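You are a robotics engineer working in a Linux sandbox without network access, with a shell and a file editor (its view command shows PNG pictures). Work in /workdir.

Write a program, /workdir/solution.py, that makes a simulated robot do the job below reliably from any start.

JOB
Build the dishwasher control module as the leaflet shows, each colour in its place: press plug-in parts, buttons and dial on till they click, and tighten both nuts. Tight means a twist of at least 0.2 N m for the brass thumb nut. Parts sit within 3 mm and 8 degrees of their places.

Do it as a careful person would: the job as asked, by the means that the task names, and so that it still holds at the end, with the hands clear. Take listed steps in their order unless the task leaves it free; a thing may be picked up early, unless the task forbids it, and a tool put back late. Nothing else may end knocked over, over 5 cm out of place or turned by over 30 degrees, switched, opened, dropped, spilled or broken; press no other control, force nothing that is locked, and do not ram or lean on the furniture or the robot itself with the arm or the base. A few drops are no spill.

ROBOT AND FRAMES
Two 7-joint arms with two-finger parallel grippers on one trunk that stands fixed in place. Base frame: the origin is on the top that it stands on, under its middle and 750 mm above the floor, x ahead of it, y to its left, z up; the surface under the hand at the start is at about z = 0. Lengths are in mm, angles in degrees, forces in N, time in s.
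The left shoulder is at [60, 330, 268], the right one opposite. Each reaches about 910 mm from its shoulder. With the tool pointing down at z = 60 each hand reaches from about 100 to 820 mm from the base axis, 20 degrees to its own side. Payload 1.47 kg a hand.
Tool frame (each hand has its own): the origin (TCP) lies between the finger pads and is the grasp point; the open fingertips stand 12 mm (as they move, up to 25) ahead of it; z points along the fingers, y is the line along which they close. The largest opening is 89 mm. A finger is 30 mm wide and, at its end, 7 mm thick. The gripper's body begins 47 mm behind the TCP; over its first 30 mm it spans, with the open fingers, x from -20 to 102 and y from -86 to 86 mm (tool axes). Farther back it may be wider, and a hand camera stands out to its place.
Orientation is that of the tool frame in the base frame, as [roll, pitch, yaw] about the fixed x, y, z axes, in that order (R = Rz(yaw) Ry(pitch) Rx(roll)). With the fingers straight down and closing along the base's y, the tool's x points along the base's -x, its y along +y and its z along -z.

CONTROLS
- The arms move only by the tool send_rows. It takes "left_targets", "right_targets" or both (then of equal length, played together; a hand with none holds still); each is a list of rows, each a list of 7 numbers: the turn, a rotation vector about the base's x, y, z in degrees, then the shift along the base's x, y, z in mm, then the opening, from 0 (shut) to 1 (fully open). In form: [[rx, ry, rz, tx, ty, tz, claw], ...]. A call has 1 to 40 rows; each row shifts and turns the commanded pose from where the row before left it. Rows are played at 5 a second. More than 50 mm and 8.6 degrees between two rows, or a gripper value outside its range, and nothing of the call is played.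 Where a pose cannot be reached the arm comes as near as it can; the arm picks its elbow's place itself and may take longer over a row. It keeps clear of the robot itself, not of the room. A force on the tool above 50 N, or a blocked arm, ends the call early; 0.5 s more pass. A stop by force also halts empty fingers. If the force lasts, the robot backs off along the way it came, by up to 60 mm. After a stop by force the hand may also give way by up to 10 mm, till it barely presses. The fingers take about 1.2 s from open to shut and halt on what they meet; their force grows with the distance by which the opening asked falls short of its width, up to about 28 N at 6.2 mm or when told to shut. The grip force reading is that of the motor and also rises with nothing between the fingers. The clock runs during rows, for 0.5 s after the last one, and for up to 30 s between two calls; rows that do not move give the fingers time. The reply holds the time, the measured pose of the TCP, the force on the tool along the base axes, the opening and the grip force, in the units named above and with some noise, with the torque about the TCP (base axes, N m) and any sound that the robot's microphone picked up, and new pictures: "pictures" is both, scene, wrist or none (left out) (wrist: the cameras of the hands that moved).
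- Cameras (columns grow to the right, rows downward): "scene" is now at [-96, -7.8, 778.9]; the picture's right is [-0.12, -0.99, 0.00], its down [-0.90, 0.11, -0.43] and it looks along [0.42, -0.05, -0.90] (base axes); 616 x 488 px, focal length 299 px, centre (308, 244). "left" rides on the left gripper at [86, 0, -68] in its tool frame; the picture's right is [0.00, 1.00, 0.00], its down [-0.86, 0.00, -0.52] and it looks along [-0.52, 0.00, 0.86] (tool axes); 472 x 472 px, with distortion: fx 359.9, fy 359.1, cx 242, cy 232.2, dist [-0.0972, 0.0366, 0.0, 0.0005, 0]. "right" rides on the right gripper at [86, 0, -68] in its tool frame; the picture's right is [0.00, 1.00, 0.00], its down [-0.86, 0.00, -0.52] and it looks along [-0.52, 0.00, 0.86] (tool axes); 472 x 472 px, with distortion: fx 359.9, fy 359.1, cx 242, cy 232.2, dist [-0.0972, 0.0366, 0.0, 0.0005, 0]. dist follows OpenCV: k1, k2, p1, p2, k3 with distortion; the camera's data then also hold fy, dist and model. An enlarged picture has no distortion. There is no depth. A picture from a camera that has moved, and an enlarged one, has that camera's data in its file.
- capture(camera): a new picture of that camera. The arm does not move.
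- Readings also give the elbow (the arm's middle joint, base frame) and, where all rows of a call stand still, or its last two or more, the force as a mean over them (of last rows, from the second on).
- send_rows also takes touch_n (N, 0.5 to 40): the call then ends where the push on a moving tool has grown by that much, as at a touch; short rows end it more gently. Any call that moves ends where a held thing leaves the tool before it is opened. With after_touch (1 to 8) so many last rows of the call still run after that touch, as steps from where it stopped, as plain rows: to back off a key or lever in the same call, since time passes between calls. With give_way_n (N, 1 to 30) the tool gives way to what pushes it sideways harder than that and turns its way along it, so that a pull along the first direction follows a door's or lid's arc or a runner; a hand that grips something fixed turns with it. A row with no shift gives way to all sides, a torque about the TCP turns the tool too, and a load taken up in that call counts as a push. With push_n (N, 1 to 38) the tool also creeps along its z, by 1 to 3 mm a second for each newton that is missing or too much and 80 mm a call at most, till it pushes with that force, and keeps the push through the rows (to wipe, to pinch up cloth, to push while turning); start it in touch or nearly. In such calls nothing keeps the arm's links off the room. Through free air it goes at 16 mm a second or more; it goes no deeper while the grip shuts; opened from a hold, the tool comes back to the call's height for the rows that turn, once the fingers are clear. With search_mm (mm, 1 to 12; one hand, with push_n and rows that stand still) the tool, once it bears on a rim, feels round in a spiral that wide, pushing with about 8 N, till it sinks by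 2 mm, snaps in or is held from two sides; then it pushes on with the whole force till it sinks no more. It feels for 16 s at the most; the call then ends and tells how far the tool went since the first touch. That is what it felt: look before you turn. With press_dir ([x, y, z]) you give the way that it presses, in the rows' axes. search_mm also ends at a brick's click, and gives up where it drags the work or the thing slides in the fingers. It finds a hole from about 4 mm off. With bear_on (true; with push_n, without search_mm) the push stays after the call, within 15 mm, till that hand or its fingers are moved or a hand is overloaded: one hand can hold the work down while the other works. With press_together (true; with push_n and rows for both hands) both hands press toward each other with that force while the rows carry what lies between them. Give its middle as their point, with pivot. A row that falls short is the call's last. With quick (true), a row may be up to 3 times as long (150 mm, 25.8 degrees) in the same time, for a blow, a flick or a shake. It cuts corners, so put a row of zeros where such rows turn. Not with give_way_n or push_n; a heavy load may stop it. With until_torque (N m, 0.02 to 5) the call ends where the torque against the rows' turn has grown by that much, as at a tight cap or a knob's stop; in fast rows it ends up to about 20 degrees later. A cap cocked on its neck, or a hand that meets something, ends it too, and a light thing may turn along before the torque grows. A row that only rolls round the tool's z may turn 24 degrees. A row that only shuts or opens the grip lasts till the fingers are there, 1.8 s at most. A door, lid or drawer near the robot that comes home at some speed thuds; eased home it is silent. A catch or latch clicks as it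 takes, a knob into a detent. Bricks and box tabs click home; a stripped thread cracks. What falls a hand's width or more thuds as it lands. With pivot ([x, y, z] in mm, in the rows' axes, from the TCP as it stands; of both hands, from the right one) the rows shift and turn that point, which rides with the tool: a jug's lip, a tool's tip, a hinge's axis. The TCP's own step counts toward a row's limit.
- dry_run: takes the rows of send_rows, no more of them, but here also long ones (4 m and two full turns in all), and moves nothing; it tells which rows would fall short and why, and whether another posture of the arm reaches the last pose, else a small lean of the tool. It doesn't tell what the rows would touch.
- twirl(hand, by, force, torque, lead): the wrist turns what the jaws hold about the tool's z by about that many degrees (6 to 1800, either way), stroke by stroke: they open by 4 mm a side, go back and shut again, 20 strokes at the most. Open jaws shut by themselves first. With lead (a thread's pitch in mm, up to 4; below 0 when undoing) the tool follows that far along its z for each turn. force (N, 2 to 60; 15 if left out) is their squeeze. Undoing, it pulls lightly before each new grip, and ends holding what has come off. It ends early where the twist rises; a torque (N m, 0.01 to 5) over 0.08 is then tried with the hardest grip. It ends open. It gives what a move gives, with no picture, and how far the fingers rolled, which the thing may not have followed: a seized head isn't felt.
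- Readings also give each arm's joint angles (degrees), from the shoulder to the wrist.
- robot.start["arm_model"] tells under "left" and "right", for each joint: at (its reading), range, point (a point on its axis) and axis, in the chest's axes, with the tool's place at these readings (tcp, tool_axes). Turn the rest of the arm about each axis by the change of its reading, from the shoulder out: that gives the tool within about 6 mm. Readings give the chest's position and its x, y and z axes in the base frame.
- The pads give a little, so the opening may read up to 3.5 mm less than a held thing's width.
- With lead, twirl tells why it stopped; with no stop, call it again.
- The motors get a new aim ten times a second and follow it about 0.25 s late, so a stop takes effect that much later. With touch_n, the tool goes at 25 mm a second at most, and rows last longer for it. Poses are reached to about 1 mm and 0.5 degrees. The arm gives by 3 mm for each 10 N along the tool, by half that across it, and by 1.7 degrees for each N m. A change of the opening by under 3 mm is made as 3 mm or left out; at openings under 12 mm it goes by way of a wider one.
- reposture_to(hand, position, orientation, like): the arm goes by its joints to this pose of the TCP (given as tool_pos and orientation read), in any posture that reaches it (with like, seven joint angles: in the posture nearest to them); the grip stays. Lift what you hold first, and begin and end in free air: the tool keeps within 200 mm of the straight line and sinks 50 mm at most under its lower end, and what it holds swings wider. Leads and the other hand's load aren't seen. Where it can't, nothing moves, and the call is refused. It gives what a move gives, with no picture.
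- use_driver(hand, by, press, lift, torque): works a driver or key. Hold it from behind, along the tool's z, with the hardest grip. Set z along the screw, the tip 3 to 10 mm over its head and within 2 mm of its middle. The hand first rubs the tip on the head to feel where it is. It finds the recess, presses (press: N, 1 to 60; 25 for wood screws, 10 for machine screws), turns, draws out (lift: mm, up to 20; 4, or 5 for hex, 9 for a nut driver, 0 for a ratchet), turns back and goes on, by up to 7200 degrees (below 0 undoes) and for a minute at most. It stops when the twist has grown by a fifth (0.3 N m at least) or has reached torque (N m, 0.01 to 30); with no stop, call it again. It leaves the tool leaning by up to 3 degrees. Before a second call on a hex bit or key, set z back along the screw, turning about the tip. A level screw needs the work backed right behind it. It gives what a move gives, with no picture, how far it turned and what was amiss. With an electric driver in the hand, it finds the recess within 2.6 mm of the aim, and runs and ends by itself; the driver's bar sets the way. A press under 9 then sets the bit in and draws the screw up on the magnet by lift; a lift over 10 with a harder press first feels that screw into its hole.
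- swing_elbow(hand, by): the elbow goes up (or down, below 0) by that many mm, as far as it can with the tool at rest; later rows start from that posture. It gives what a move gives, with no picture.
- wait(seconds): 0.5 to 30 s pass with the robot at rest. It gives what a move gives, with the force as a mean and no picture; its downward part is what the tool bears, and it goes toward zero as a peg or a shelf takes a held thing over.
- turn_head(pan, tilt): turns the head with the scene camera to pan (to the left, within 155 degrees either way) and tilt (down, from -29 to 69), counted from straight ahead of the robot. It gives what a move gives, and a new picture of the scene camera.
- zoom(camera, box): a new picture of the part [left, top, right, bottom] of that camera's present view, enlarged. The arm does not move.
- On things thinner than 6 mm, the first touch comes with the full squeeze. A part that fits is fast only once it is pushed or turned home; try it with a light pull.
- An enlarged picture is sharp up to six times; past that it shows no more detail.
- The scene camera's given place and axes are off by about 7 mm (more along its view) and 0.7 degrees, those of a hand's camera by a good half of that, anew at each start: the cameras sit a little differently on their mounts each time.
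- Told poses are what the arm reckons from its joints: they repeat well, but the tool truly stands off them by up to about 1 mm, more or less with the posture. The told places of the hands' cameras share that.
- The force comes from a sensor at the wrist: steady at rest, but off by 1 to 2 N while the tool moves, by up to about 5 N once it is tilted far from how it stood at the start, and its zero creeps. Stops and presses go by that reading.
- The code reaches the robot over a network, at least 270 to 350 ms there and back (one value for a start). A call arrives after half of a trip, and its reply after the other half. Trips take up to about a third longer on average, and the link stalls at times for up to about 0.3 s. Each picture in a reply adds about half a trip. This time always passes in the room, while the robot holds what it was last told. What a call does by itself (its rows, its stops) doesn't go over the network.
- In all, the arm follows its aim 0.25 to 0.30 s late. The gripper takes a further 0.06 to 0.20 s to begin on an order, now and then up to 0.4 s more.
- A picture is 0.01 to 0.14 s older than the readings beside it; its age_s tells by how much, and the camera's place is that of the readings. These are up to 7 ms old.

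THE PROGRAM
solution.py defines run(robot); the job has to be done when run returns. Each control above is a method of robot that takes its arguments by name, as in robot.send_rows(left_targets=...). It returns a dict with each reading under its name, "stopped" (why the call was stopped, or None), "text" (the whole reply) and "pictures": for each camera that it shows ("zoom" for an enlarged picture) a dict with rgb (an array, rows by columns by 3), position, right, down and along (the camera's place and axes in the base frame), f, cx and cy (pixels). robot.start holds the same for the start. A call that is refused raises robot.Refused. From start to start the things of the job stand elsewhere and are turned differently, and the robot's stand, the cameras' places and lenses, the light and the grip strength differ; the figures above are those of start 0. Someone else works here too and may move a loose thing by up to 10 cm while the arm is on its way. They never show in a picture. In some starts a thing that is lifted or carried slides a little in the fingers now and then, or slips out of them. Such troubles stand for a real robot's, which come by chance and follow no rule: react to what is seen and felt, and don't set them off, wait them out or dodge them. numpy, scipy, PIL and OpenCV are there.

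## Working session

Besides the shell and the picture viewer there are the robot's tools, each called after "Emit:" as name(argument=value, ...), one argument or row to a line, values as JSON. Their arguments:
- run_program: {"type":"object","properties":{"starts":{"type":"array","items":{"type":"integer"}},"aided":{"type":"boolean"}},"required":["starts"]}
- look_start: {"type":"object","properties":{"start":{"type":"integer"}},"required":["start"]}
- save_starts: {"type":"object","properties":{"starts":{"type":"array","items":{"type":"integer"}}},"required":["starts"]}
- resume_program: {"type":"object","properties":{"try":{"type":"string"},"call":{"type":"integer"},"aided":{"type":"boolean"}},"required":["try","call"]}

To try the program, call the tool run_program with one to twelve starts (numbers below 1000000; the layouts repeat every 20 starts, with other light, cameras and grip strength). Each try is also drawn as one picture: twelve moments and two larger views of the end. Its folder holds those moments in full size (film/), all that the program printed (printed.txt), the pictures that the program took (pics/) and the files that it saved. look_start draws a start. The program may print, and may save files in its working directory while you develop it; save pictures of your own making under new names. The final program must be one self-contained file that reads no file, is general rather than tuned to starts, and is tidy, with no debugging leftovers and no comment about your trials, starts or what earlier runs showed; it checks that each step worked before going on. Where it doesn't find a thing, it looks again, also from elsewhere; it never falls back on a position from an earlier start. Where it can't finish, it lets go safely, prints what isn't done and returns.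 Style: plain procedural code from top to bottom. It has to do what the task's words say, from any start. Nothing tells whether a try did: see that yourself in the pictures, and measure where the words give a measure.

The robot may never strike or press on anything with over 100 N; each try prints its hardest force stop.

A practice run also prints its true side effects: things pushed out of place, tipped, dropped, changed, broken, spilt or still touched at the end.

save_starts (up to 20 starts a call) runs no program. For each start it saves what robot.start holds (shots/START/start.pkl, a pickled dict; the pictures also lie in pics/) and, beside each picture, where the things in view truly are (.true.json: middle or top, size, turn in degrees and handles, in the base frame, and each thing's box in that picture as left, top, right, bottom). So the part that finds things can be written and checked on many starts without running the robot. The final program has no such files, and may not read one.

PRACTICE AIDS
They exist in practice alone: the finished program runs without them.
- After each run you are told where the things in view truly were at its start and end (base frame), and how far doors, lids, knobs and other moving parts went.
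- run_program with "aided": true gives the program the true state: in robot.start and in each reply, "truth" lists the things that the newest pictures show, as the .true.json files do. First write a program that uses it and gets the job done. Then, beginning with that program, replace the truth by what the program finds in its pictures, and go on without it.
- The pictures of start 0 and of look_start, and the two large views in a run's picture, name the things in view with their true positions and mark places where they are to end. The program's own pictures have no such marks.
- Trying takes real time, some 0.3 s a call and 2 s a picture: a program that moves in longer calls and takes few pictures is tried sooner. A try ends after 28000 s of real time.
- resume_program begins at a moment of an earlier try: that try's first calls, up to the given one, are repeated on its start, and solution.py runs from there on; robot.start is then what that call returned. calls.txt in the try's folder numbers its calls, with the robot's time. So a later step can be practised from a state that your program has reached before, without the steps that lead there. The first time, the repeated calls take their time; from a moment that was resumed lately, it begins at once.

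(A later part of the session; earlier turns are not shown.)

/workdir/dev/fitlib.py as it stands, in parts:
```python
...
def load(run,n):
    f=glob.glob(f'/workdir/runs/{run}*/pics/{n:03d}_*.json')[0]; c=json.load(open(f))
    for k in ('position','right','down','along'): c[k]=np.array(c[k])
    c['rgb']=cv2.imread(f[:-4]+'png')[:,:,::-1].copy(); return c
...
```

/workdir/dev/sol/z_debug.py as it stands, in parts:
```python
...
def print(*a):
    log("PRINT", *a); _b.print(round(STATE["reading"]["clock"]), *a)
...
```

Emit:
run_program(
  starts=[4,10,13],
)

```text
start 4: the program ran to its end; ended at 839 s after 426 calls; force stops 0; side effects: none; picture: runs/015_start4/film.png
truly, at the start (base frame, mm): control housing middle [170.0, 59.0, 30.0], turned 77.0 degrees; green circuit board middle [201.0, 440.0, 30.0], turned -90.0 degrees; control fascia middle [220.0, -324.0, 29.0], turned -92.0 degrees; plug-in relay middle [282.0, 624.0, 8.0], turned 126.0 degrees; plug-in relay middle [299.0, 492.0, 19.0], turned -90.0 degrees; plug-in relay middle [299.0, 440.0, 19.0], turned -90.0 degrees; timer display middle [315.0, 546.0, 19.0], turned -45.0 degrees; board buzzer middle [347.0, 470.0, 17.0], turned -90.0 degrees; blue coding plug middle [429.0, 413.0, 6.0], turned -32.0 degrees; yellow coding plug middle [347.0, 376.0, 17.0], turned -90.0 degrees; spray bottle middle [550.0, -188.0, 135.0], turned 4.0 degrees; carrot top middle [517.0, -352.0, 12.0], turned -176.0 degrees; lemon peel middle [542.0, -389.0, 13.0], turned 64.0 degrees; scrap saucer middle [520.0, -378.0, 10.0], turned -26.0 degrees; celery stub middle [500.0, -391.0, 12.0], turned -56.0 degrees; fascia parts board middle [266.0, -326.0, 6.0], turned -92.0 degrees
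truly, at the end (base frame, mm): control housing middle [170.0, 59.0, 30.0], turned 77.0 degrees; green circuit board middle [170.0, 60.0, 40.0], turned 77.0 degrees; control fascia middle [220.0, -324.0, 29.0], turned -92.0 degrees; plug-in relay middle [282.0, 624.0, 8.0], turned 126.0 degrees; plug-in relay middle [121.0, 32.0, 33.0], turned 77.0 degrees; plug-in relay middle [113.0, -1.0, 33.0], turned -103.0 degrees; round board fuse middle [299.0, 336.0, 17.0], turned -90.0 degrees; white coding plug middle [367.0, 338.0, 14.0], turned 164.0 degrees; brass thumb nut middle [379.0, -98.0, 8.0], turned -93.0 degrees; brass thumb nut middle [329.0, -252.0, 16.0], turned -66.0 degrees; blue button cap middle [324.0, -406.0, 15.0], turned -92.0 degrees; white button cap middle [319.0, -113.0, 7.0], turned -58.0 degrees; red button cap middle [325.0, -354.0, 15.0], turned -92.0 degrees; green button cap middle [327.0, -302.0, 15.0], turned -92.0 degrees; cycle dial middle [361.0, -429.0, 17.0], turned -92.0 degrees; relay parts board middle [255.0, 440.0, 6.0], turned -90.0 degrees
truly, parts that move: pizza box lid turns from 90 (shut) to 0 (open) degrees: 0 at the start, 0 to 0 on the way, 0 at the end; pizza box lid flap turns from 90 (shut) to 0 (open) degrees: 0 at the start, 0 to 0 on the way, 0 at the end; pizza box left side turns from 90 (shut) to 0 (open) degrees: 0 at the start, 0 to 0 on the way, 0 at the end
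314 Setback: the relay can't be reached
364 Setback: the relay can't be reached
426 Setback: the relay isn't where it was
472 Setback: the relay can't be reached
522 Setback: the relay can't be reached
586 Setback: the relay isn't where it was
633 Setback: the relay can't be reached
727 Setback: the relay isn't where it was
786 Setback: the relay isn't where it was
831 Setback: the relay can't be reached
839 Not done: the relay isn't fitted; the fuse isn't fitted; the fuse isn't fitted; the buzzer isn't fitted; the display isn't fitted; the white plug isn't fitted; the blue plug isn't fitted; the yellow plug isn't fitted; the fascia isn't fitted; the nut isn't fitted; the nut isn't fitted; the blue cap isn't fitted; the white cap isn't fitted; the red cap isn't fitted; the green cap isn't fitted; the dial isn't fitted

start 10: the program ran to its end; ended at 492 s after 222 calls; force stops 0; side effects: none; picture: runs/015_start10/film.png
truly, at the start (base frame, mm): control housing middle [257.0, -97.0, 30.0], turned 133.0 degrees; green circuit board middle [251.0, 290.0, 30.0], turned -90.0 degrees; control fascia middle [259.0, -455.0, 29.0], turned -90.0 degrees; plug-in relay middle [406.0, 396.0, 16.0], turned 110.0 degrees; plug-in relay middle [349.0, 342.0, 19.0], turned -90.0 degrees; plug-in relay middle [533.0, 291.0, 8.0], turned 78.0 degrees; round board fuse middle [361.0, 240.0, 14.0], turned -111.0 degrees; round board fuse middle [354.0, 175.0, 14.0], turned 78.0 degrees; timer display middle [333.0, 480.0, 11.0], turned 78.0 degrees; board buzzer middle [397.0, 320.0, 17.0], turned -90.0 degrees; white coding plug middle [401.0, 173.0, 14.0], turned -2.0 degrees; blue coding plug middle [471.0, 318.0, 6.0], turned 74.0 degrees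; yellow coding plug middle [397.0, 226.0, 17.0], turned -90.0 degrees; brass thumb nut middle [405.0, -359.0, 16.0], turned -90.0 degrees; green button cap middle [424.0, -298.0, 7.0], turned -77.0 degrees; cycle dial middle [408.0, -568.0, 17.0], turned -95.0 degrees
truly, at the end (base frame, mm): control housing middle [257.0, -97.0, 30.0], turned 133.0 degrees; green circuit board middle [257.0, -97.0, 40.0], turned 133.0 degrees; control fascia middle [259.0, -455.0, 29.0], turned -90.0 degrees; plug-in relay middle [252.0, -153.0, 33.0], turned -47.0 degrees; plug-in relay middle [275.0, -178.0, 33.0], turned -47.0 degrees; plug-in relay middle [228.0, -128.0, 33.0], turned -47.0 degrees; round board fuse middle [360.0, 240.0, 14.0], turned -165.0 degrees; round board fuse middle [355.0, 174.0, 14.0], turned -44.0 degrees; board buzzer middle [397.0, 320.0, 17.0], turned -90.0 degrees; white coding plug middle [401.0, 173.0, 14.0], turned -2.0 degrees; blue coding plug middle [471.0, 318.0, 6.0], turned 74.0 degrees; yellow coding plug middle [397.0, 226.0, 17.0], turned -90.0 degrees; brass thumb nut middle [405.0, -359.0, 16.0], turned -90.0 degrees; brass thumb nut middle [405.0, -421.0, 16.0], turned -90.0 degrees; blue button cap middle [365.0, -533.0, 15.0], turned -90.0 degrees; white button cap middle [357.0, -440.0, 15.0], turned 83.0 degrees
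truly, parts that move: pizza box left lid wing turns from 90 (shut) to 0 (open) degrees: 0 at the start, 0 to 0 on the way, 0 at the end; pizza box left front ear turns from 90 (shut) to 0 (open) degrees: -0 at the start, -0 to -0 on the way, -0 at the end
148 Setback: the right hand didn't get where it was sent

start 13: the program ran to its end; ended at 450 s after 217 calls; force stops 0; side effects: none; picture: runs/015_start13/film.png
truly, at the start (base frame, mm): control housing middle [211.0, -96.0, 30.0], turned 81.0 degrees; green circuit board middle [251.0, 290.0, 30.0], turned -90.0 degrees; control fascia middle [285.0, -461.0, 29.0], turned -88.0 degrees; plug-in relay middle [349.0, 342.0, 19.0], turned -90.0 degrees; plug-in relay middle [511.0, 318.0, 8.0], turned -95.0 degrees; round board fuse middle [349.0, 238.0, 17.0], turned -90.0 degrees; round board fuse middle [390.0, 186.0, 14.0], turned 116.0 degrees; timer display middle [397.0, 386.0, 19.0], turned -90.0 degrees; board buzzer middle [397.0, 320.0, 17.0], turned -90.0 degrees; white coding plug middle [418.0, 180.0, 14.0], turned -172.0 degrees; blue coding plug middle [513.0, 263.0, 6.0], turned -26.0 degrees; yellow coding plug middle [397.0, 226.0, 17.0], turned -90.0 degrees; brass thumb nut middle [428.0, -237.0, 8.0], turned -157.0 degrees; brass thumb nut middle [423.0, -283.0, 8.0], turned -1.0 degrees; white button cap middle [421.0, -375.0, 15.0], turned 50.0 degrees; cycle dial middle [432.0, -556.0, 17.0], turned -88.0 degrees
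truly, at the end (base frame, mm): control housing middle [211.0, -96.0, 30.0], turned 81.0 degrees; green circuit board middle [222.0, -81.0, 60.0], turned 61.0 degrees; control fascia middle [285.0, -461.0, 29.0], turned -88.0 degrees; round board fuse middle [349.0, 238.0, 17.0], turned -90.0 degrees; round board fuse middle [389.0, 187.0, 14.0], turned 153.0 degrees; timer display middle [397.0, 386.0, 19.0], turned -90.0 degrees; white coding plug middle [418.0, 180.0, 14.0], turned -172.0 degrees; blue coding plug middle [513.0, 263.0, 6.0], turned -26.0 degrees; yellow coding plug middle [397.0, 226.0, 17.0], turned -90.0 degrees; brass thumb nut middle [428.0, -237.0, 8.0], turned -157.0 degrees; brass thumb nut middle [423.0, -283.0, 8.0], turned -1.0 degrees; blue button cap middle [387.0, -575.0, 15.0], turned -97.0 degrees; white button cap middle [421.0, -375.0, 15.0], turned 50.0 degrees; red button cap middle [392.0, -483.0, 15.0], turned -88.0 degrees; green button cap middle [429.0, -473.0, 15.0], turned -170.0 degrees; cycle dial middle [432.0, -556.0, 17.0], turned -88.0 degrees
177 Setback: the right hand didn't get where it was sent
205 Setback: the board slipped out of the fingers
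230 Setback: the housing wasn't found
261 Setback: the housing wasn't found
291 Setback: the housing wasn't found
321 Setback: the housing wasn't found
351 Setback: the housing wasn't found
382 Setback: the housing wasn't found
413 Setback: the housing wasn't found
442 Setback: the housing wasn't found
449 Not done: the board isn't fitted; the relay isn't fitted; the relay isn't fitted; the relay isn't fitted; the fuse isn't fitted; the fuse isn't fitted; the buzzer isn't fitted; the display isn't fitted; the white plug isn't fitted; the blue plug isn't fitted; the yellow plug isn't fitted; the fascia isn't fitted; the nut isn't fitted; the nut isn't fitted; the blue cap isn't fitted; the white cap isn't fitted; the red cap isn't fitted; the green cap isn't fitted; the dial isn't fitted
```

```bash
cd /workdir; grep -v "capture\|zoom" runs/015_start13/log.txt | sed -n '14,110p' | cut -c1-215
```

```text
   44.1 #20 l repo 0  [ 222.8 -142.7  244.6] az-71 t15.1 j[ 64.  -5.   7. 125.   1.  45.  -0.] like[ 71.  -5.  -0. 124.   0.  45.  -0.] o 88.8  
   48.3 #23 l repo 0  [253.7 -90.8 243.9] az9 t15.1 j[ 58.  -4.  14. 120. -16.  62.  88.] like[ 72.  -4.  -0. 120. -17.  62.  88.] o 88.8  
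   48.3     calibrate left q0.62 [211.  -95.3  -0. ] yaw80.9 lean0.0 mount [ 0.6 -0.4 -1.2  0.3  0.1 -0. ] (0.1s)
   48.3     calibrate left q0.62 [211.  -95.3   0. ] yaw80.9 lean0.0 mount [ 0.6 -0.3 -1.2  0.3  0.1 -0. ] (0.1s)
   48.3     calibrate left q0.62 [211.  -95.3   0. ] yaw80.9 lean0.0 mount [ 0.6 -0.3 -1.2  0.3  0.1 -0. ] (0.1s)
   58.4 #26 l send 5  [253.9 -91.7 320.3] az9 t15.1 F[0.4, -0.1, -0.2] Tz0.01 o 88.8  
   60.6 #27 l repo 0  [320.1 165.6 319.5] az-0 t0.2 j[ 32. -34.   0. 132.   0.  81.  32.] like[ 32. -34.  -0. 132.   0.  81.  32.] o 88.8  
   63.6 #28 l repo 0  [229.6 660.1 339.3] az60 t-0.1 j[-65. -21.   2. 119.   1.  82.  -3.] like[-63. -21.  -0. 119.   0.  82.  -3.] o 88.8  
   67.3 #29 r repo 0  [ 254.4 -113.4  320.1] az-23 t15.1 j[ 55. -40.   3. 138. -13.  80.  83.] like[ 59. -40.   1. 138. -14.  80.  84.] o 88.8  
   68.9 #30 r send 3  [ 254.6 -113.9  244.1] az-23 t15.0 F[0.2, 0.0, 0.0] Tz-0.01 o 88.8  
   73.1 #33 r repo 0  [236.5 -55.7 243.9] az57 t14.7 j[ 56. -42.   1. 154.   1.  53.  -0.] like[ 57. -42.  -0. 154.  -0.  53.   0.] o 88.8  
   77.2 #36 r repo 0  [176.5 -63.4 244.7] az137 t14.9 j[ 56. -40.  -0. 150.  16.  69. -87.] like[ 56. -40.  -1. 150.  16.  68. -87.] o 88.8  
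   77.2     calibrate right q0.62 [211.4 -95.2   0. ] yaw80.6 lean0.0 mount [-1.6 -3.9  0.1 -0.1 -0.3  0. ] (0.1s)
   77.2     calibrate right q0.62 [211.4 -95.2  -0. ] yaw80.6 lean0.0 mount [-1.5 -4.   0.2 -0.1 -0.3  0.1] (0.2s)
   77.2     calibrate right q0.62 [211.4 -95.2  -0. ] yaw80.5 lean0.0 mount [-1.4 -4.   0.2 -0.1 -0.3  0.1] (0.2s)
   77.2     find_large board [250.6 290.9   7.7] yaw-89.9 lean0.0 (2.7s)
   77.2     find_large fascia [ 284.5 -460.9    7.5] yaw-88.2 lean0.0 (2.3s)
   96.2 #39 r send 5  [176.9 -63.6 319. ] az137 t14.9 F[0.1, -0.1, -0.2] Tz-0.01 o 88.8  
   99.7 #40 r repo 0  [ 229.  -660.3  340.3] az-60 t-0.2 j[-64. -21.   1. 119.   0.  82.  -3.] like[-63. -21.  -0. 119.  -0.  82.  -3.] o 88.8  
  102.7 #41 l repo 0  [300.2 269.2 318.9] az0 t27.8 j[ 23. -73.   1. 159. -11.  69.  25.] like[ 22. -73.   1. 159. -11.  69.  24.] o 88.8  
  102.7     identify [418 182] -> white plug q0.84 [417.4 180.8  14.1] yaw8.1 lean90.2 (1.3s)
  102.7     identify [400 382] -> display q0.90 [396.5 387.   19.5] yaw90.1 lean0.3 (1.1s)
  102.7     identify [512 262] -> blue plug q0.85 [512.9 263.5   6. ] yaw154.3 lean90.3 (0.3s)
  102.7     identify [350 340] -> relay q0.83 [348.4 342.8  19.1] yaw90.8 lean0.2 (0.7s)
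  102.7     identify [398 228] -> yellow plug q0.80 [396.6 226.9  17. ] yaw89.1 lean0.3 (0.6s)
  102.7     identify [510 318] -> relay q0.85 [511.1 318.7   8.1] yaw85.5 lean90.4 (0.5s)
  102.7     identify [396 322] -> buzzer q0.78 [396.5 320.9  16.5] yaw0.0 lean0.4 (0.6s)
  102.7     identify [350 238] -> fuse q0.70 [348.2 239.   17. ] yaw0.0 lean0.6 (0.5s)
  102.7     identify [394 184] -> fuse q0.67 [389.6 186.6  14. ] yaw-26.2 lean90.3 (0.6s)
  116.8 #51 l repo 0  [300.4 500.  319.9] az-0 t28.1 j[-47. -55.  -2. 152.  21.  66. -54.] like[-49. -55.  -1. 152.  22.  66. -56.] o 88.8  
  116.8     identify [360 476] -> relay q0.82 [360.9 476.    8.1] yaw36.0 lean89.3 (0.5s)
  120.2 #53 l repo 0  [230.1 659.9 339.6] az60 t-0.2 j[-65. -21.   2. 119.   0.  82.  -3.] like[-63. -21.  -0. 119.   0.  82.  -3.] o 88.8  
  122.8 #54 r repo 0  [ 300.2 -600.8  318.9] az0 t27.8 j[-59. -35.  -3. 140.  26.  64. -71.] like[-62. -35.  -1. 140.  27.  65. -72.] o 88.8  
  122.8     identify [ 386 -576] -> blue cap q0.86 [ 387.6 -574.9   14.6] yaw0.0 lean0.3 (0.3s)
  122.8     identify [ 434 -558] -> dial q0.66 [ 433.  -556.8   17.3] yaw0.0 lean0.1 (0.4s)
  122.8     identify [ 392 -490] -> red cap q0.81 [ 392.8 -483.6   14.5] yaw-0.0 lean0.2 (0.3s)
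  127.8 #58 r repo 0  [ 300.2 -379.7  319.3] az0 t28.1 j[-18. -75.  -1. 160.   8.  68. -20.] like[-19. -75.  -0. 160.   9.  69. -21.] o 88.8  
  127.8     identify [ 422 -374] -> white cap q0.92 [ 421.3 -375.2   14.6] yaw-0.0 lean0.2 (0.3s)
  127.8     identify [ 430 -474] -> green cap q0.81 [ 429.2 -473.1   14.4] yaw-0.0 lean0.3 (0.3s)
  127.8     identify [ 424 -282] -> nut q0.65 [ 424.1 -283.1    7.9] yaw0.0 lean0.3 (0.2s)
  132.9 #62 r repo 0  [ 229.5 -660.1  340. ] az-60 t-0.2 j[-65. -21.   2. 119.   1.  82.  -3.] like[-63. -21.  -0. 119.  -0.  82.  -3.] o 88.8  
  136.4 #63 l repo 0  [299.8  60.2 319.2] az-0 t28.1 j[ 59. -36.   3. 141. -26.  63.  70.] like[ 62. -36.   0. 140. -27.  64.  72.] o 88.8  
  136.4     identify [426 164] -> None (0.4s)
  136.4     identify [ 56 -24] -> None (0.0s)
  136.4     identify [ 56 -36] -> None (0.0s)
  140.7 #67 l repo 0  [300.7 269.8 318.9] az0 t27.7 j[ 23. -73.   0. 159. -11.  69.  25.] like[ 22. -73.   1. 159. -11.  69.  24.] o 88.8  
  140.7     identify [362 332] -> None (0.3s)
  140.7     identify [402 356] -> None (0.2s)
  140.7     identify [402 182] -> None (0.3s)
  140.7     identify [404 306] -> None (0.2s)
  140.7     identify [402 212] -> None (0.3s)
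  140.7     identify [364 344] -> None (0.3s)
  148.9 #74 l repo 0  [301.4 499.5 320.4] az0 t28.1 j[-47. -55.  -2. 152.  21.  66. -54.] like[-49. -55.  -1. 152.  22.  66. -56.] o 88.8  
  148.9     identify [370 460] -> None (0.0s)
  151.8 #76 l repo 0  [229.7 660.2 340.1] az60 t-0.1 j[-65. -21.   2. 119.   1.  82.  -4.] like[-63. -21.  -0. 119.   0.  82.  -3.] o 88.8  
  154.3 #77 r repo 0  [ 300.1 -600.4  319.4] az0 t27.8 j[-59. -36.  -3. 140.  26.  64. -70.] like[-62. -35.  -1. 140.  27.  65. -72.] o 88.8  
  154.3     identify [ 382 -590] -> nut q0.59 [ 386.7 -591.4   21. ] yaw-178.3 lean89.5 (0.3s)
  154.3     plan_grip board cost 8.1 right fit gap6 [250.6 290.9  42.6] az180 t-0.0 (0.4s)
  159.9 #79 r repo 0  [ 257.6 -103.2  259.9] az-9 t14.9 j[ 56. -41.   2. 149. -13.  67.  72.] like[ 58. -41.   0. 149. -15.  67.  73.] o 88.8  
  161.2 #80 r send 2  [ 257.9 -102.7  244.5] az-9 t15.2 F[-0.3, 0.1, -0.1] Tz0.0 o 88.8  
  161.2     measure_unit [211.5 -94.9   0. ] yaw80.6 lean0.0 (0.5s)
  161.2     plan_grip board cost 6.6 right fit gap6 [250.6 290.9  42.6] az180 t-0.0 (0.4s)
  161.2 #83 reposture_to EXC Refused it found no way there; nothing moved {'position': array([251., 291., 128.]), 'like': array([  73.,   41.,    0.,   75.,   -0.,   64., -107.])}
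  161.2 #84 reposture_to EXC Refused it found no way there; nothing moved {'position': array([251., 291., 150.]), 'like': array([  73.,   40.,    0.,   73.,   -0.,   67., -107.])}
  161.2 #85 reposture_to EXC Refused it found no way there; nothing moved {'position': array([251., 291., 200.]), 'like': array([  73.,   38.,    0.,   67.,   -0.,   74., -107.])}
  165.8 #86 r send 2  [ 258.6 -102.8  259.8] az-9 t15.2 F[-0.5, 0.1, -0.1] Tz0.0 o 88.8  
  165.8 #87 reposture_to EXC Refused it found no way there; nothing moved {'position': array([251., 291., 260.]), 'like': array([  73.,   39.,    0.,   57.,   -0.,   84., -107.])}
  168.0 #88 r send 4  [ 258.2 -103.   320.3] az-9 t15.2 F[-0.1, 0.3, 0.0] Tz0.0 o 88.8  
  168.0 #89 reposture_to EXC Refused it found no way there; nothing moved {'position': array([251., 291., 320.]), 'like': array([  73.,   47.,    0.,   32.,   -0.,  100., -107.])}
  170.5 #90 r send 5  [ 258.6 -102.7  400.1] az-9 t15.2 F[-0.2, 0.2, 0.1] Tz-0.02 o 88.8  
  175.1 #91 r repo 0  [244.8 270.4 385.1] az180 t-0.8 j[  72.   45.    3.   25.   -2.  107. -106.] like[  73.   47.    1.   22.   -1.  109. -107.] o 88.8  
  176.6 #92 r send 8  [245.5 272.9 349.3] az180 t-0.7 F[-0.2, 0.5, -0.3] Tz0.0 o 88.8  
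  176.6 PRINT Setback: the right hand didn't get where it was sent
  176.6 == ROUND ('board', 0, 0, 18)
  176.6     plan_grip board cost 7.1 right fit gap6 [250.6 290.9  42.6] az0 t0.0 (0.4s)
  180.2 #93 r repo 0  [165.  -87.2 244.3] az170 t14.8 j[  57.  -38.   -1.  147.   13.   78. -118.] like[  56.  -38.   -1.  147.   13.   78. -119.] o 88.8  
  180.2     measure_unit [211.4 -95.3   0. ] yaw80.4 lean0.0 (0.5s)
  180.2     plan_grip board cost 6.8 right fit gap6 [250.6 290.9  42.6] az0 t0.0 (0.4s)
  187.1 #96 r repo 0  [250.3 291.  127.7] az0 t0.1 j[74. 41. -1. 75.  0. 64. 73.] like[73. 41.  0. 75. -0. 64. 73.] o 88.8  
  187.1     look_again board q0.62 [251.7 290.    8.4] yaw-90.3 lean0.1 (0.4s)
  187.1     plan_grip board cost 6.2 right fit gap6 [251.7 290.   43.3] az-0 t-0.1 (0.4s)
  190.5 #98 r send 1  [250.3 290.7 127.4] az0 t0.0 F[-0.1, -0.1, -0.2] Tz0.0 o 45.9  
  192.3 #99 r send 4  [252.2 289.8  75.1] az-0 t0.1 F[-0.2, 0.2, -0.2] Tz0.0 o 45.9  
  194.6 #100 r send 7 {'touch_n': 4} [251.8 290.6  49.3] az-0 t-0.4 F[-0.2, 0.1, -0.3] Tz0.01 o 45.9  
  196.3 #101 r send 4 {'touch_n': 4} [251.4 290.2  43.9] az-0 t0.1 F[0.0, 0.3, -0.2] Tz0.0 o 45.9  
  198.1 #102 r send 1  [251.4 290.2  44. ] az-0 t0.0 F[0.0, 0.2, -0.3] Tz0.01 o 33.9  
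  200.0 #103 r send 5  [251.9 289.1 128.1] az-0 t0.1 F[-0.3, 0.3, -2.3] Tz0.0 o 33.9  
  204.6 #104 reposture_to EXC Setback the board slipped out of the fingers {'position': array([212., -95., 139.]), 'like': array([  57.,  -32.,   -0.,  161.,   -0.,   50., -113.])}
  204.6 PRINT Setback: the board slipped out of the fingers
  204.6 == ROUND ('board', 0, 0, 18)
  209.3 #105 r repo 0  [ 255.1 -100.2  319.6] az0 t27.9 j[ 63. -48.   4. 147. -24.  70.  72.] like[ 67. -48.   1. 147. -26.  72.  74.] o 0.0  
  211.7 #106 r send 1  [ 255.1 -100.2  320.1] az0 t27.9 F[-0.4, 0.0, 0.1] Tz0.0 o 88.5  
  214.8 #108 r repo 0  [ 255.6 -320.4  319.8] az0 t27.9 j[  5. -88.   0. 161.  -2.  79.   5.] like[  6. -89.   0. 162.  -2.  79.   6.] o 88.5  
  218.2 #110 r repo 0  [ 255.2 -540.1  319.6] az-0 t28.1 j[-64. -52.  -2. 149.  25.  73. -71.] like[-65. -52.  -1. 149.  25.  73. -71.] o 88.5  
  221.4 #112 r repo 0  [ 230.1 -659.9  339.6] az-60 t-0.2 j[-66. -21.   2. 119.   1.  82.  -4.] like[-63. -21.  -0. 119.  -0.  82.  -3.] o 88.5  
  224.1 #113 l repo 0  [255.5 560.2 319.5] az-0 t28.0 j[-68. -48.   0. 146.  27.  72. -75.] like[-67. -48.  -1. 147.  26.  72. -74.] o 88.8  
  227.4 #115 l repo 0  [255.3 330.2 319.3] az-0 t28.0 j[  0. -89.   0. 162.  -0.  79.   0.] like[ -0. -89.  -0. 162.  -0.  79.  -0.] o 88.8  
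```

```bash
cd /workdir && ls runs/015_start13/film; sed -n 100,107p runs/015_start13/calls.txt; python3 - <<'E'
import pickle,cv2,numpy as np
def pics(run):
    out=[]
    with open(f'/workdir/runs/{run}/pics.pkl','rb') as f:
        while True:
            try: out.append(pickle.load(f))
            except EOFError: return out
P=[p for p in pics('015_start13') if p[0]>104][:6]
print([p[0] for p in P])
ims=[cv2.imdecode(p[3]['rgb'],1)[:,:,::-1] for p in P]
cv2.imwrite('dev/s1.png',np.hstack([ims[0],ims[5],cv2.resize(cv2.imread('runs/015_start13/film/05_205s.png') if 0 else ims[1],(472,472))]))
E
```

```text
00_0s.png
01_24s.png
02_45s.png
03_74s.png
04_109s.png
05_137s.png
06_164s.png
07_209s.png
08_252s.png
09_318s.png
10_378s.png
11_450s.png
100 209.3 s reposture_to
101 211.7 s send_rows
102 212.0 s capture
103 214.8 s reposture_to
104 215.2 s capture
105 218.2 s reposture_to
106 218.6 s capture
107 221.4 s reposture_to
[107, 109, 111, 114, 116, 118]
```

View /workdir/dev/s1.png

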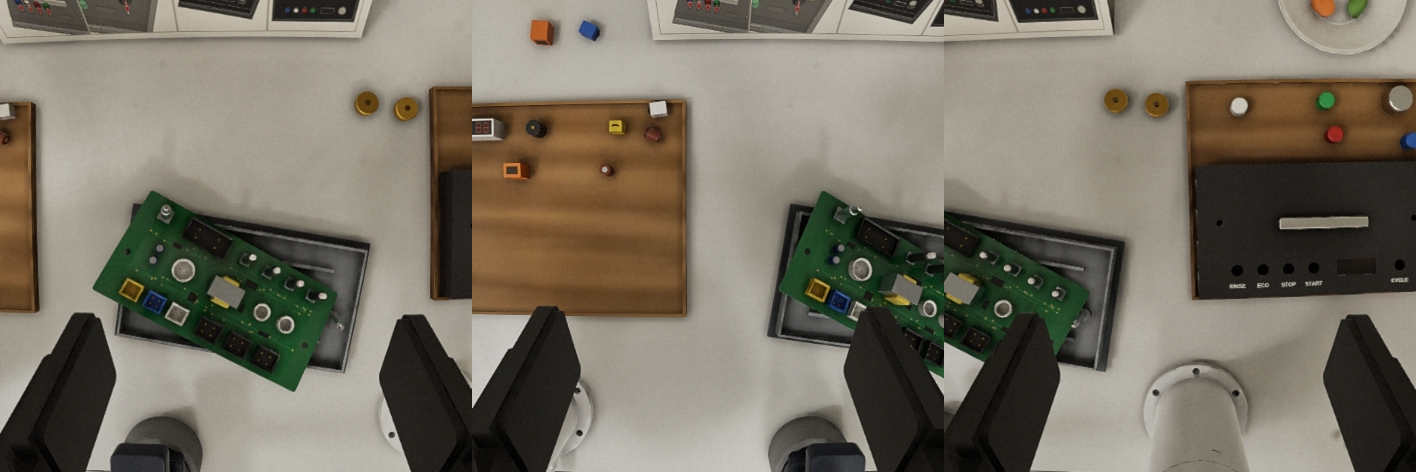

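```bash
cd /workdir && grep -v "capture\|zoom\|identify" runs/015_start10/log.txt | sed -n '/plan_grip board/,$p' | cut -c1-200 | sed 's/ like\[.*\] o/ o/' | head -150
```

```text
  127.5     plan_grip board cost 7.5 right fit gap6 [251.4 290.4  43. ] az180 t0.0 (0.5s)
  134.7 #64 r repo 0  [291.6 -64.3 244.1] az43 t15.1 j[ 49. -36.   1. 150.  -2.  50.   7.] o 88.8  
  134.7     measure_unit [256.9 -97.2  -0. ] yaw133.0 lean0.0 (0.5s)
  134.7     plan_grip board cost 5.9 right fit gap6 [251.4 290.4  43. ] az180 t0.0 (0.5s)
  134.7 #67 reposture_to EXC Refused it found no way there; nothing moved {'position': array([251., 290., 128.]), 'like': array([  73.,   41.,    0.,   75.,   -0.,   64., -107.])}
  134.7 #68 reposture_to EXC Refused it found no way there; nothing moved {'position': array([251., 290., 150.]), 'like': array([  73.,   40.,    0.,   73.,   -0.,   67., -107.])}
  134.7 #69 reposture_to EXC Refused it found no way there; nothing moved {'position': array([251., 290., 200.]), 'like': array([  73.,   38.,    0.,   68.,   -0.,   74., -107.])}
  139.1 #70 r send 2  [291.4 -65.1 260.4] az43 t15.2 F[0.0, 0.1, 0.1] Tz-0.01 o 88.8  
  139.1 #71 reposture_to EXC Refused it found no way there; nothing moved {'position': array([251., 290., 260.]), 'like': array([  73.,   39.,    0.,   57.,   -0.,   84., -107.])}
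  141.1 #72 r send 4  [291.2 -65.1 319.7] az43 t15.2 F[0.2, 0.3, 0.1] Tz-0.01 o 88.8  
  141.1 #73 reposture_to EXC Refused it found no way there; nothing moved {'position': array([251., 290., 320.]), 'like': array([  73.,   47.,    0.,   33.,   -0.,  100., -107.])}
  143.4 #74 r send 5  [291.4 -65.6 400.4] az43 t15.2 F[0.2, 0.2, 0.1] Tz-0.01 o 88.8  
  146.7 #75 r repo 0  [244.5 270.7 385.4] az180 t-0.9 j[  72.   46.    4.   23.   -4.  108. -106.] o 88.8  
  148.1 #76 r send 8  [245.7 273.4 349.5] az180 t-0.9 F[0.1, 0.0, 0.2] Tz0.0 o 88.8  
  148.1 PRINT Setback: the right hand didn't get where it was sent
  148.1 == ROUND ('board', 0, 0, 18)
  148.1     plan_grip board cost 9.8 right fit gap6 [251.4 290.4  43. ] az-0 t-0.0 (0.4s)
  151.5 #77 r repo 0  [ 222.2 -129.7  243.9] az223 t15.0 j[  91.  -37.  -34.  140.  -14.   87. -156.] o 88.8  
  151.5     measure_unit [257.6 -96.9  -0. ] yaw133.0 lean0.0 (0.5s)
  151.5     plan_grip board cost 9.3 right fit gap6 [251.4 290.4  43. ] az-0 t-0.0 (0.4s)
  159.0 #80 r repo 0  [251.7 290.4 127.9] az-0 t-0.1 j[73. 41. -0. 75.  0. 64. 73.] o 88.8  
  159.0     look_again board q0.58 [251.4 290.3   8.8] yaw-90.0 lean0.1 (0.4s)
  159.0     plan_grip board cost 9.0 right fit gap6 [251.5 290.3  43.7] az-0 t-0.0 (0.4s)
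  162.0 #82 r send 1  [251.7 290.3 128.1] az-0 t-0.1 F[0.4, -0.1, 0.2] Tz-0.01 o 46.3  
  163.8 #83 r send 4  [250.8 290.4  75.3] az-0 t-0.1 F[-0.1, 0.1, 0.4] Tz-0.02 o 46.3  
  166.1 #84 r send 7 {'touch_n': 4} [251.2 290.3  49.6] az0 t0.3 F[-0.1, 0.3, 0.0] Tz-0.01 o 46.3  
  167.7 #85 r send 3 {'touch_n': 4} [252.  290.6  43.8] az-0 t-0.1 F[0.3, 0.2, 0.0] Tz-0.01 o 46.3  
  169.4 #86 r send 1  [252.1 290.5  43.7] az-0 t-0.1 F[0.1, -0.2, 0.0] Tz-0.04 o 34.0  
  171.3 #87 r send 5  [251.6 290.3 128.1] az-0 t-0.1 F[0.4, -0.1, -2.1] Tz-0.01 o 34.0  
  176.9 #88 r repo 0  [256.9 -97.8 137.7] az223 t0.0 j[  92.  -34.  -43.  156.  -28.   53. -151.] o 34.0  
  176.9     check_hold board q0.60 [-0.4 -0.2 -0.  -0.   0.2 -0.3] slid q0.60 [-0.4 -0.2 -0.  -0.   0.2 -0.3]
  176.9     seated_tool [256.6 -97.6  52.8] az223 t-0.2 (0.0s)
  179.4 #90 r send 4  [256.9 -97.7 103.3] az223 t-0.4 F[-0.2, 0.3, -2.0] Tz-0.01 o 34.0  
  180.7 #91 r send 2  [256.  -96.9  96.3] az223 t0.1 F[0.3, 0.1, -1.6] Tz-0.02 o 34.0  
  184.8 #92 r send 16 {'touch_n': 5} [256.3 -97.5  75.6] az223 t-0.2 F[0.1, 0.0, -2.0] Tz-0.01 o 34.0  
  188.4 #93 r send 15 {'touch_n': 6} [255.9 -97.2  54.1] az223 t-0.2 F[-0.2, 0.1, -1.8] Tz0.0 o 34.0  STOP stopped in row 14 (right hand): the force on the tool changed by as much as
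  189.9 #94 r send 1  [256.  -97.3  54. ] az223 t-0.3 F[0.2, 0.3, 0.2] Tz-0.02 o 46.3  
  189.9     add_to_unit DONE ('board', 0, 0, 18) clicked False (0.0s)
  191.8 #95 r send 5  [256.5 -97.1 138.5] az223 t-0.3 F[0.2, 0.1, -0.1] Tz-0.02 o 46.3  
  191.8 == ROUND ('relay', -72, 42, 22)
  191.8     plan_grip relay cost 3.6 left fit gap5 [349.6 341.7  41.4] az-89 t0.0 (0.2s)
  196.4 #96 r repo 0  [ 229.5 -660.   340.1] az-60 t0.0 j[-64. -21.   1. 119.   0.  82.  -3.] o 46.3  
  199.3 #97 l repo 0  [349.9 341.7 319.5] az-89 t-0.1 j[ -2. -37.   0. 135.   0.  83. -92.] o 88.8  
  201.4 #98 l send 6  [348.7 341.2 127.1] az-89 t0.1 F[-0.3, 0.2, 0.0] Tz0.01 o 88.8  
  201.4     plan_grip relay cost 0.0 left fit gap5 [349.1 341.8  41.6] az-90 t0.0 (0.2s)
  204.7 #100 l send 1  [348.9 341.1 127.1] az-89 t0.1 F[-0.2, 0.2, -0.2] Tz0.0 o 26.0  
  206.4 #101 l send 4  [349.2 342.2  73.3] az-90 t-0.2 F[-0.3, 0.1, -0.2] Tz0.01 o 26.0  
  208.7 #102 l send 7 {'touch_n': 4} [349.7 341.8  48.3] az-89 t0.1 F[-0.4, 0.1, -0.4] Tz0.0 o 26.0  
  210.4 #103 l send 4 {'touch_n': 4} [348.6 341.4  41.7] az-90 t-0.1 F[0.0, 0.1, -0.1] Tz0.01 o 26.0  
  211.9 #104 l send 1  [348.5 341.4  41.5] az-90 t-0.1 F[-0.1, 0.3, -0.1] Tz0.0 o 16.0  
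  213.8 #105 l send 5  [348.6 341.5 126.3] az-90 t-0.1 F[0.0, 0.1, -0.5] Tz0.01 o 16.0  
  216.3 #106 l send 7  [348.3 341.6 259.4] az-90 t-0.1 F[-0.2, 0.0, -0.3] Tz-0.01 o 16.0  
  219.8 #107 l repo 0  [ 276.3 -179.3  260. ] az-47 t0.0 j[65. 15.  2. 92. -1. 72. 20.] o 16.0  
  221.4 #108 l send 4  [ 275.5 -177.4  139.9] az-47 t0.1 F[-0.3, 0.0, -0.2] Tz0.0 o 16.0  
  221.4     seated_tool [ 276.1 -178.5   55.2] az-47 t0.1 (0.0s)
  223.2 #109 l send 4  [ 276.3 -178.9   87. ] az-47 t0.2 F[-0.3, 0.3, -0.1] Tz0.0 o 16.0  
  223.2     check_hold relay q0.59 [-0.4 -0.4 -0.1 -0.   0.   0. ] slid q0.67 [-1.6 -0.4  3.2 -0.   7.8  0. ]
  223.2     check_seat relay q0.54 [ 1.1  0.5 -0.6]
  223.2     seated_tool [ 278.2 -182.1   57.9] az-48 t-7.7 (0.0s)
  225.6 #111 l send 3  [ 278.2 -182.5   72.9] az-48 t-7.5 F[-0.2, 0.0, -0.4] Tz0.0 o 16.0  
  227.3 #112 l send 4 {'touch_n': 3} [ 278.6 -182.2   66. ] az-47 t-7.6 F[-0.5, -0.1, -0.5] Tz0.0 o 16.0  
  230.8 #113 l send 15 {'touch_n': 3} [ 278.5 -181.8   57.5] az-48 t-7.6 F[-0.3, -0.4, 0.2] Tz-0.01 o 16.0  STOP stopped in row 13 (left hand): the force on the tool changed by as much as 
  233.3 #114 l send 8 {'push_n': 16} [ 278.3 -182.    56.3] az-48 t-7.2 F[0.4, -0.5, 16.4] Tz-0.01 o 16.0  
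  235.8 #115 l send 8 {'push_n': 23} [ 278.1 -181.8   56.3] az-48 t-6.7 F[0.7, -0.6, 23.0] Tz0.0 o 16.0  
  237.9 #116 l send 6 {'push_n': 1} [ 277.9 -180.6   57.4] az-48 t-7.3 F[0.3, -1.3, 3.2] Tz-0.01 o 16.0  
  239.6 #117 l send 1  [ 277.9 -180.5   57.4] az-48 t-7.3 F[-0.4, 0.1, -0.5] Tz-0.01 o 22.0  
  241.1 #118 l send 3  [ 276.7 -178.5   80. ] az-48 t-7.3 F[-0.4, 0.2, -0.4] Tz-0.01 o 22.0  
  242.4 #119 l send 2  [ 274.6 -178.2   82.7] az-48 t-0.1 F[-0.4, 0.3, 0.0] Tz-0.01 o 22.0  
  243.9 #120 l send 1  [ 274.7 -178.2   82.8] az-48 t-0.1 F[-0.4, 0.4, -0.2] Tz0.0 o 0.0  
  248.2 #121 l send 19 {'touch_n': 3} [ 274.9 -178.5   69.7] az-48 t-0.1 F[-0.4, 0.5, 0.6] Tz0.01 o 0.0  STOP stopped in row 17 (left hand): the force on the tool changed by as much as 
  251.1 #122 l send 10 {'push_n': 28} [ 275.4 -180.2   68.4] az-48 t0.2 F[-0.7, 1.5, 27.5] Tz0.0 o 0.0 snap 
  253.6 #123 l send 8 {'push_n': 1} [ 273.2 -175.4   68.7] az-48 t-0.9 F[0.3, -1.0, 2.4] Tz0.0 o 0.0  
  253.6     add_to_unit DONE ('relay', -72, 42, 22) clicked True (0.0s)
  255.5 #124 l send 5  [ 273.  -174.9  152.5] az-48 t-1.0 F[-0.6, 0.4, -0.2] Tz-0.01 o 0.0  
  255.5 == ROUND ('relay', -38, 42, 22)
  255.5     plan_grip relay cost 6.7 left tip gap5 [415.9 398.3  40.2] az20 t-10.0 (0.2s)
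  258.1 #125 l repo 0  [319.9 165.4 109.5] az0 t0.1 j[ 32. -21.   1. 159.   0.  41.  32.] o 0.0  
  260.2 #126 l repo 0  [415.9 398.6 125.3] az20 t-10.0 j[-10.  -4.  -2. 138.   2.  56.   7.] o 0.0  
  260.2     plan_grip relay cost 5.6 left tip gap5 [415.5 398.8  39.6] az20 t-10.0 (0.1s)
  263.0 #128 l send 1  [416.  398.4 125.3] az20 t-9.9 F[-0.5, 0.1, -0.2] Tz0.02 o 30.0  
  264.7 #129 l send 4  [415.5 398.1  71.6] az20 t-10.3 F[-0.5, 0.0, -0.2] Tz0.0 o 30.0  
  267.0 #130 l send 7 {'touch_n': 4} [415.1 398.9  46.1] az20 t-9.7 F[-0.4, -0.1, -0.2] Tz0.01 o 30.0  
  268.7 #131 l send 4 {'touch_n': 4} [415.4 399.3  38.9] az20 t-10.2 F[-0.4, 0.1, 0.0] Tz0.01 o 30.0  
  270.2 #132 l send 1  [415.4 399.3  39. ] az20 t-10.1 F[-0.7, 0.2, 0.3] Tz0.01 o 20.0  
  272.2 #133 l send 5  [415.7 399.6 124. ] az20 t-10.2 F[-0.6, 0.0, -0.5] Tz0.0 o 20.0  
  272.2     plan_setting_down cost 5.3 [380.   50.4  33.7] az90 t66.0 (0.4s)
  275.3 #134 l send 9  [415.4 399.4 320.5] az20 t-10.2 F[-0.9, 0.0, -0.6] Tz0.0 o 20.0  
  279.5 #135 l repo 0  [380.1  49.5 319.8] az90 t65.8 j[ 78.  34. -27.  74. -29. 126. 132.] o 20.0  
  281.9 #136 l send 7  [380.5  51.7 118.8] az90 t66.1 F[-2.1, -0.5, -1.1] Tz-0.29 o 20.0  
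  283.6 #137 l send 4  [379.4  50.4  63.9] az90 t66.1 F[-2.4, -0.5, -1.3] Tz-0.33 o 20.0  
  286.3 #138 l send 9 {'touch_n': 4} [379.9  50.3  32.7] az90 t66.1 F[-2.2, -0.5, -1.2] Tz-0.29 o 20.0  
  288.6 #139 l send 12 {'touch_n': 2} [379.9  50.3  27.8] az90 t66.2 F[-2.4, -0.5, -0.4] Tz-0.34 o 20.0  STOP stopped in row 8 (left hand): the force on the tool changed by as much as w
  290.1 #140 l send 1  [379.9  50.3  27.7] az90 t66.2 F[-2.1, -0.5, -1.1] Tz-0.28 o 30.0  
  292.1 #141 l send 5  [379.8  50.4 112.4] az90 t66.1 F[-2.0, -0.5, -1.2] Tz-0.28 o 30.0  
  292.1 == ROUND ('relay', -38, 42, 22)
  292.1     plan_grip relay cost 3.5 left fit gap5 [379.9  70.   33.4] az180 t0.0 (0.1s)
  295.8 #142 l repo 0  [320.3 164.7 110. ] az-0 t-0.0 j[ 32. -20.   0. 159.   0.  42.  32.] o 30.0  
  300.2 #143 l repo 0  [380.2  69.8 118.4] az180 t0.1 j[  44.   -1.   -5.  138.   -0.   43. -141.] o 30.0  
  300.2     plan_grip relay cost 0.1 left fit gap5 [380.4  66.6  33.6] az180 t0.0 (0.1s)
  304.2 #145 l send 1  [380.2  70.  118.3] az180 t0.1 F[-0.7, 0.6, 0.0] Tz0.0 o 26.0  
  305.9 #146 l send 4  [380.   66.4  65.6] az180 t0.1 F[-0.9, 0.3, 0.0] Tz0.0 o 26.0  
  308.2 #147 l send 7 {'touch_n': 4} [380.6  66.4  39.6] az181 t-0.2 F[-0.8, 0.5, 0.1] Tz0.0 o 26.0  
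  309.9 #148 l send 4 {'touch_n': 4} [380.4  67.1  33.8] az180 t0.1 F[-0.7, 0.5, -0.2] Tz0.0 o 26.0  
  311.4 #149 l send 1  [380.5  67.   33.9] az180 t0.0 F[-0.6, 0.3, 0.0] Tz0.01 o 16.0  
  313.3 #150 l send 5  [380.7  66.5 118.6] az180 t0.0 F[-0.7, 0.2, -0.2] Tz-0.01 o 16.0  
  317.7 #151 l repo 0  [ 252.3 -152.8  140.2] az-48 t0.2 j[ 66.  15.   3. 113.  -2.  52.  22.] o 16.0  
  317.7     seated_tool [ 251.8 -152.7   55.7] az-48 t0.2 (0.0s)
  319.5 #152 l send 4  [ 251.5 -152.9   88.4] az-48 t0.1 F[-0.6, 0.4, 0.1] Tz0.0 o 16.0  
  319.5     check_hold relay q0.63 [-0.1 -0.2 -0.1 -0.   0.   0. ] slid q0.69 [ 0.2 -0.2 -0.5 -0.   2.1  0. ]
  319.5     check_seat relay q0.55 [0.1 0.  0.3]
  319.5     seated_tool [ 251.6 -152.9   55.6] az-47 t0.2 (0.0s)
  321.9 #154 l send 3  [ 251.4 -153.2   69.2] az-47 t0.2 F[-0.7, 0.4, -0.1] Tz0.0 o 16.0  
  323.4 #155 l send 3 {'touch_n': 3} [ 251.4 -153.    64.6] az-47 t0.2 F[-0.8, 0.4, 0.0] Tz0.0 o 16.0  
  326.4 #156 l send 16 {'touch_n': 3} [ 251.9 -152.7   57.2] az-47 t0.1 F[-0.5, 0.5, 0.4] Tz0.0 o 16.0  STOP stopped in row 10 (left hand): the force on the tool changed by as much as 
  328.9 #157 l send 8 {'push_n': 16} [ 252.1 -153.9   57. ] az-47 t0.8 F[-1.1, 1.2, 16.2] Tz-0.01 o 16.0  
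  331.4 #158 l send 8 {'push_n': 23} [ 251.9 -153.8   56.9] az-47 t1.1 F[-0.5, 1.1, 22.7] Tz-0.01 o 16.0  
  333.5 #159 l send 6 {'push_n': 1} [ 251.3 -151.9   57. ] az-47 t0.3 F[0.1, -0.3, 3.4] Tz-0.01 o 16.0  
  334.9 #160 l send 1  [ 250.5 -150.3   54.2] az-47 t0.3 F[-0.9, 0.4, 0.0] Tz-0.01 o 22.0  
  336.4 #161 l send 3  [ 250.3 -150.3   79.6] az-47 t0.4 F[-0.9, 0.4, -0.1] Tz-0.01 o 22.0  
  337.7 #162 l send 2  [ 252.6 -152.5   82.3] az-47 t-0.1 F[-0.7, 0.3, 0.1] Tz0.0 o 22.0  
  339.2 #163 l send 1  [ 252.6 -152.4   82.3] az-47 t-0.1 F[-1.0, 0.4, 0.1] Tz-0.01 o 0.0  
  343.1 #164 l send 18 {'touch_n': 3} [ 252.7 -152.7   69.7] az-47 t-0.2 F[-0.9, 0.6, 0.7] Tz0.0 o 0.0  STOP stopped in row 15 (left hand): the force on the tool changed by as much as 
  346.0 #165 l send 10 {'push_n': 28} [ 253.6 -154.5   68.4] az-47 t0.0 F[-1.4, 1.8, 28.1] Tz-0.01 o 0.0 snap 
  348.5 #166 l send 8 {'push_n': 1} [ 251.5 -149.6   68.8] az-47 t-1.1 F[0.0, -1.1, 2.6] Tz0.0 o 0.0  
  348.5     add_to_unit DONE ('relay', -38, 42, 22) clicked True (0.0s)
  350.4 #167 l send 5  [ 250.9 -148.8  153.8] az-47 t-1.3 F[-0.7, 0.5, 0.1] Tz-0.01 o 0.0  
  350.4 == ROUND ('relay', -4, 42, 22)
  350.4     plan_grip relay cost 28.5 left move gap5 [531.  290.3  29.6] az168 t-15.0 (0.3s)
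  353.0 #168 l repo 0  [319.9 166.1 109.2] az-0 t0.2 j[ 32. -21.   1. 159.   0.  41.  32.] o 0.0  
  356.4 #169 l repo 0  [531.3 290.7 115. ] az168 t-15.1 j[ 81.  12. -75. 138.  30.  26. 149.] o 0.0  
  356.4     plan_grip relay cost 26.4 left move gap5 [530.3 291.5  29.9] az167 t-15.0 (0.3s)
  360.2 #171 l send 1  [531.  290.4 114.6] az168 t-15.1 F[-1.0, 0.8, 0.5] Tz-0.03 o 30.0  
  361.9 #172 l send 4  [530.2 291.5  61.4] az167 t-14.9 F[-1.0, 0.8, 0.7] Tz-0.03 o 30.0  
  364.2 #173 l send 7 {'touch_n': 4} [530.6 291.5  36.6] az167 t-14.9 F[-1.0, 0.8, 0.5] Tz-0.02 o 30.0  
  365.9 #174 l send 4 {'touch_n': 4} [530.7 291.5  30. ] az167 t-15.2 F[-0.8, 0.7, 0.6] Tz-0.02 o 30.0  
  367.7 #175 l send 1  [530.7 291.4  30. ] az167 t-15.2 F[-0.7, 0.9, 0.8] Tz-0.03 o 20.0  
  369.6 #176 l send 5  [529.8 291.1 114.8] az167 t-15.2 F[-0.9, 0.8, 0.2] Tz-0.03 o 20.0  
  369.6     plan_setting_down cost 1.6 [378.9  71.9  36. ] az120 t-15.0 (0.2s)
  373.4 #177 l repo 0  [319.5 165.2 109.8] az-0 t-0.2 j[ 32. -20.   1. 159.   0.  42.  32.] o 20.0  
  376.7 #178 l repo 0  [379.   71.8 121. ] az120 t-15.1 j[ 37.  -9.   1. 151.  14.  25. 146.] o 20.0  
  378.4 #179 l send 4  [378.8  72.   66.1] az120 t-15.0 F[-0.9, 0.7, 0.1] Tz0.0 o 20.0  
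  381.1 #180 l send 9 {'touch_n': 4} [379.1  72.   35.8] az120 t-15.0 F[-0.9, 0.6, 0.2] Tz0.02 o 20.0  
  383.6 #181 l send 13 {'touch_n': 2} [378.7  71.6  30.3] az120 t-15.0 F[-0.9, 0.6, 0.8] Tz0.01 o 20.0  STOP stopped in row 8 (left hand): the force on the tool changed by as much as w
  385.1 #182 l send 1  [378.7  71.6  30.2] az120 t-15.0 F[-0.9, 0.7, 0.4] Tz0.0 o 30.0  
  386.9 #183 l send 5  [378.6  72.1 114.5] az120 t-15.0 F[-0.9, 0.5, 0.2] Tz0.01 o 30.0  
  386.9 == ROUND ('relay', -4, 42, 22)
  386.9     plan_grip relay cost 1.7 left tip gap5 [384.7  61.   28.6] az-60 t-10.0 (0.2s)
  390.3 #184 l send 10  [379.   72.3 320.3] az120 t-15.0 F[-0.9, 0.6, 0.1] Tz0.01 o 30.0  
  394.7 #185 l repo 0  [384.7  60.6 320.4] az-60 t-10.0 j[ 43.  -3.  -2. 104.  -3.  89. -18.] o 30.0  
  397.0 #186 l send 7  [384.7  61.7 112.9] az-60 t-10.0 F[-1.0, 0.3, -0.2] Tz-0.02 o 30.0  
```

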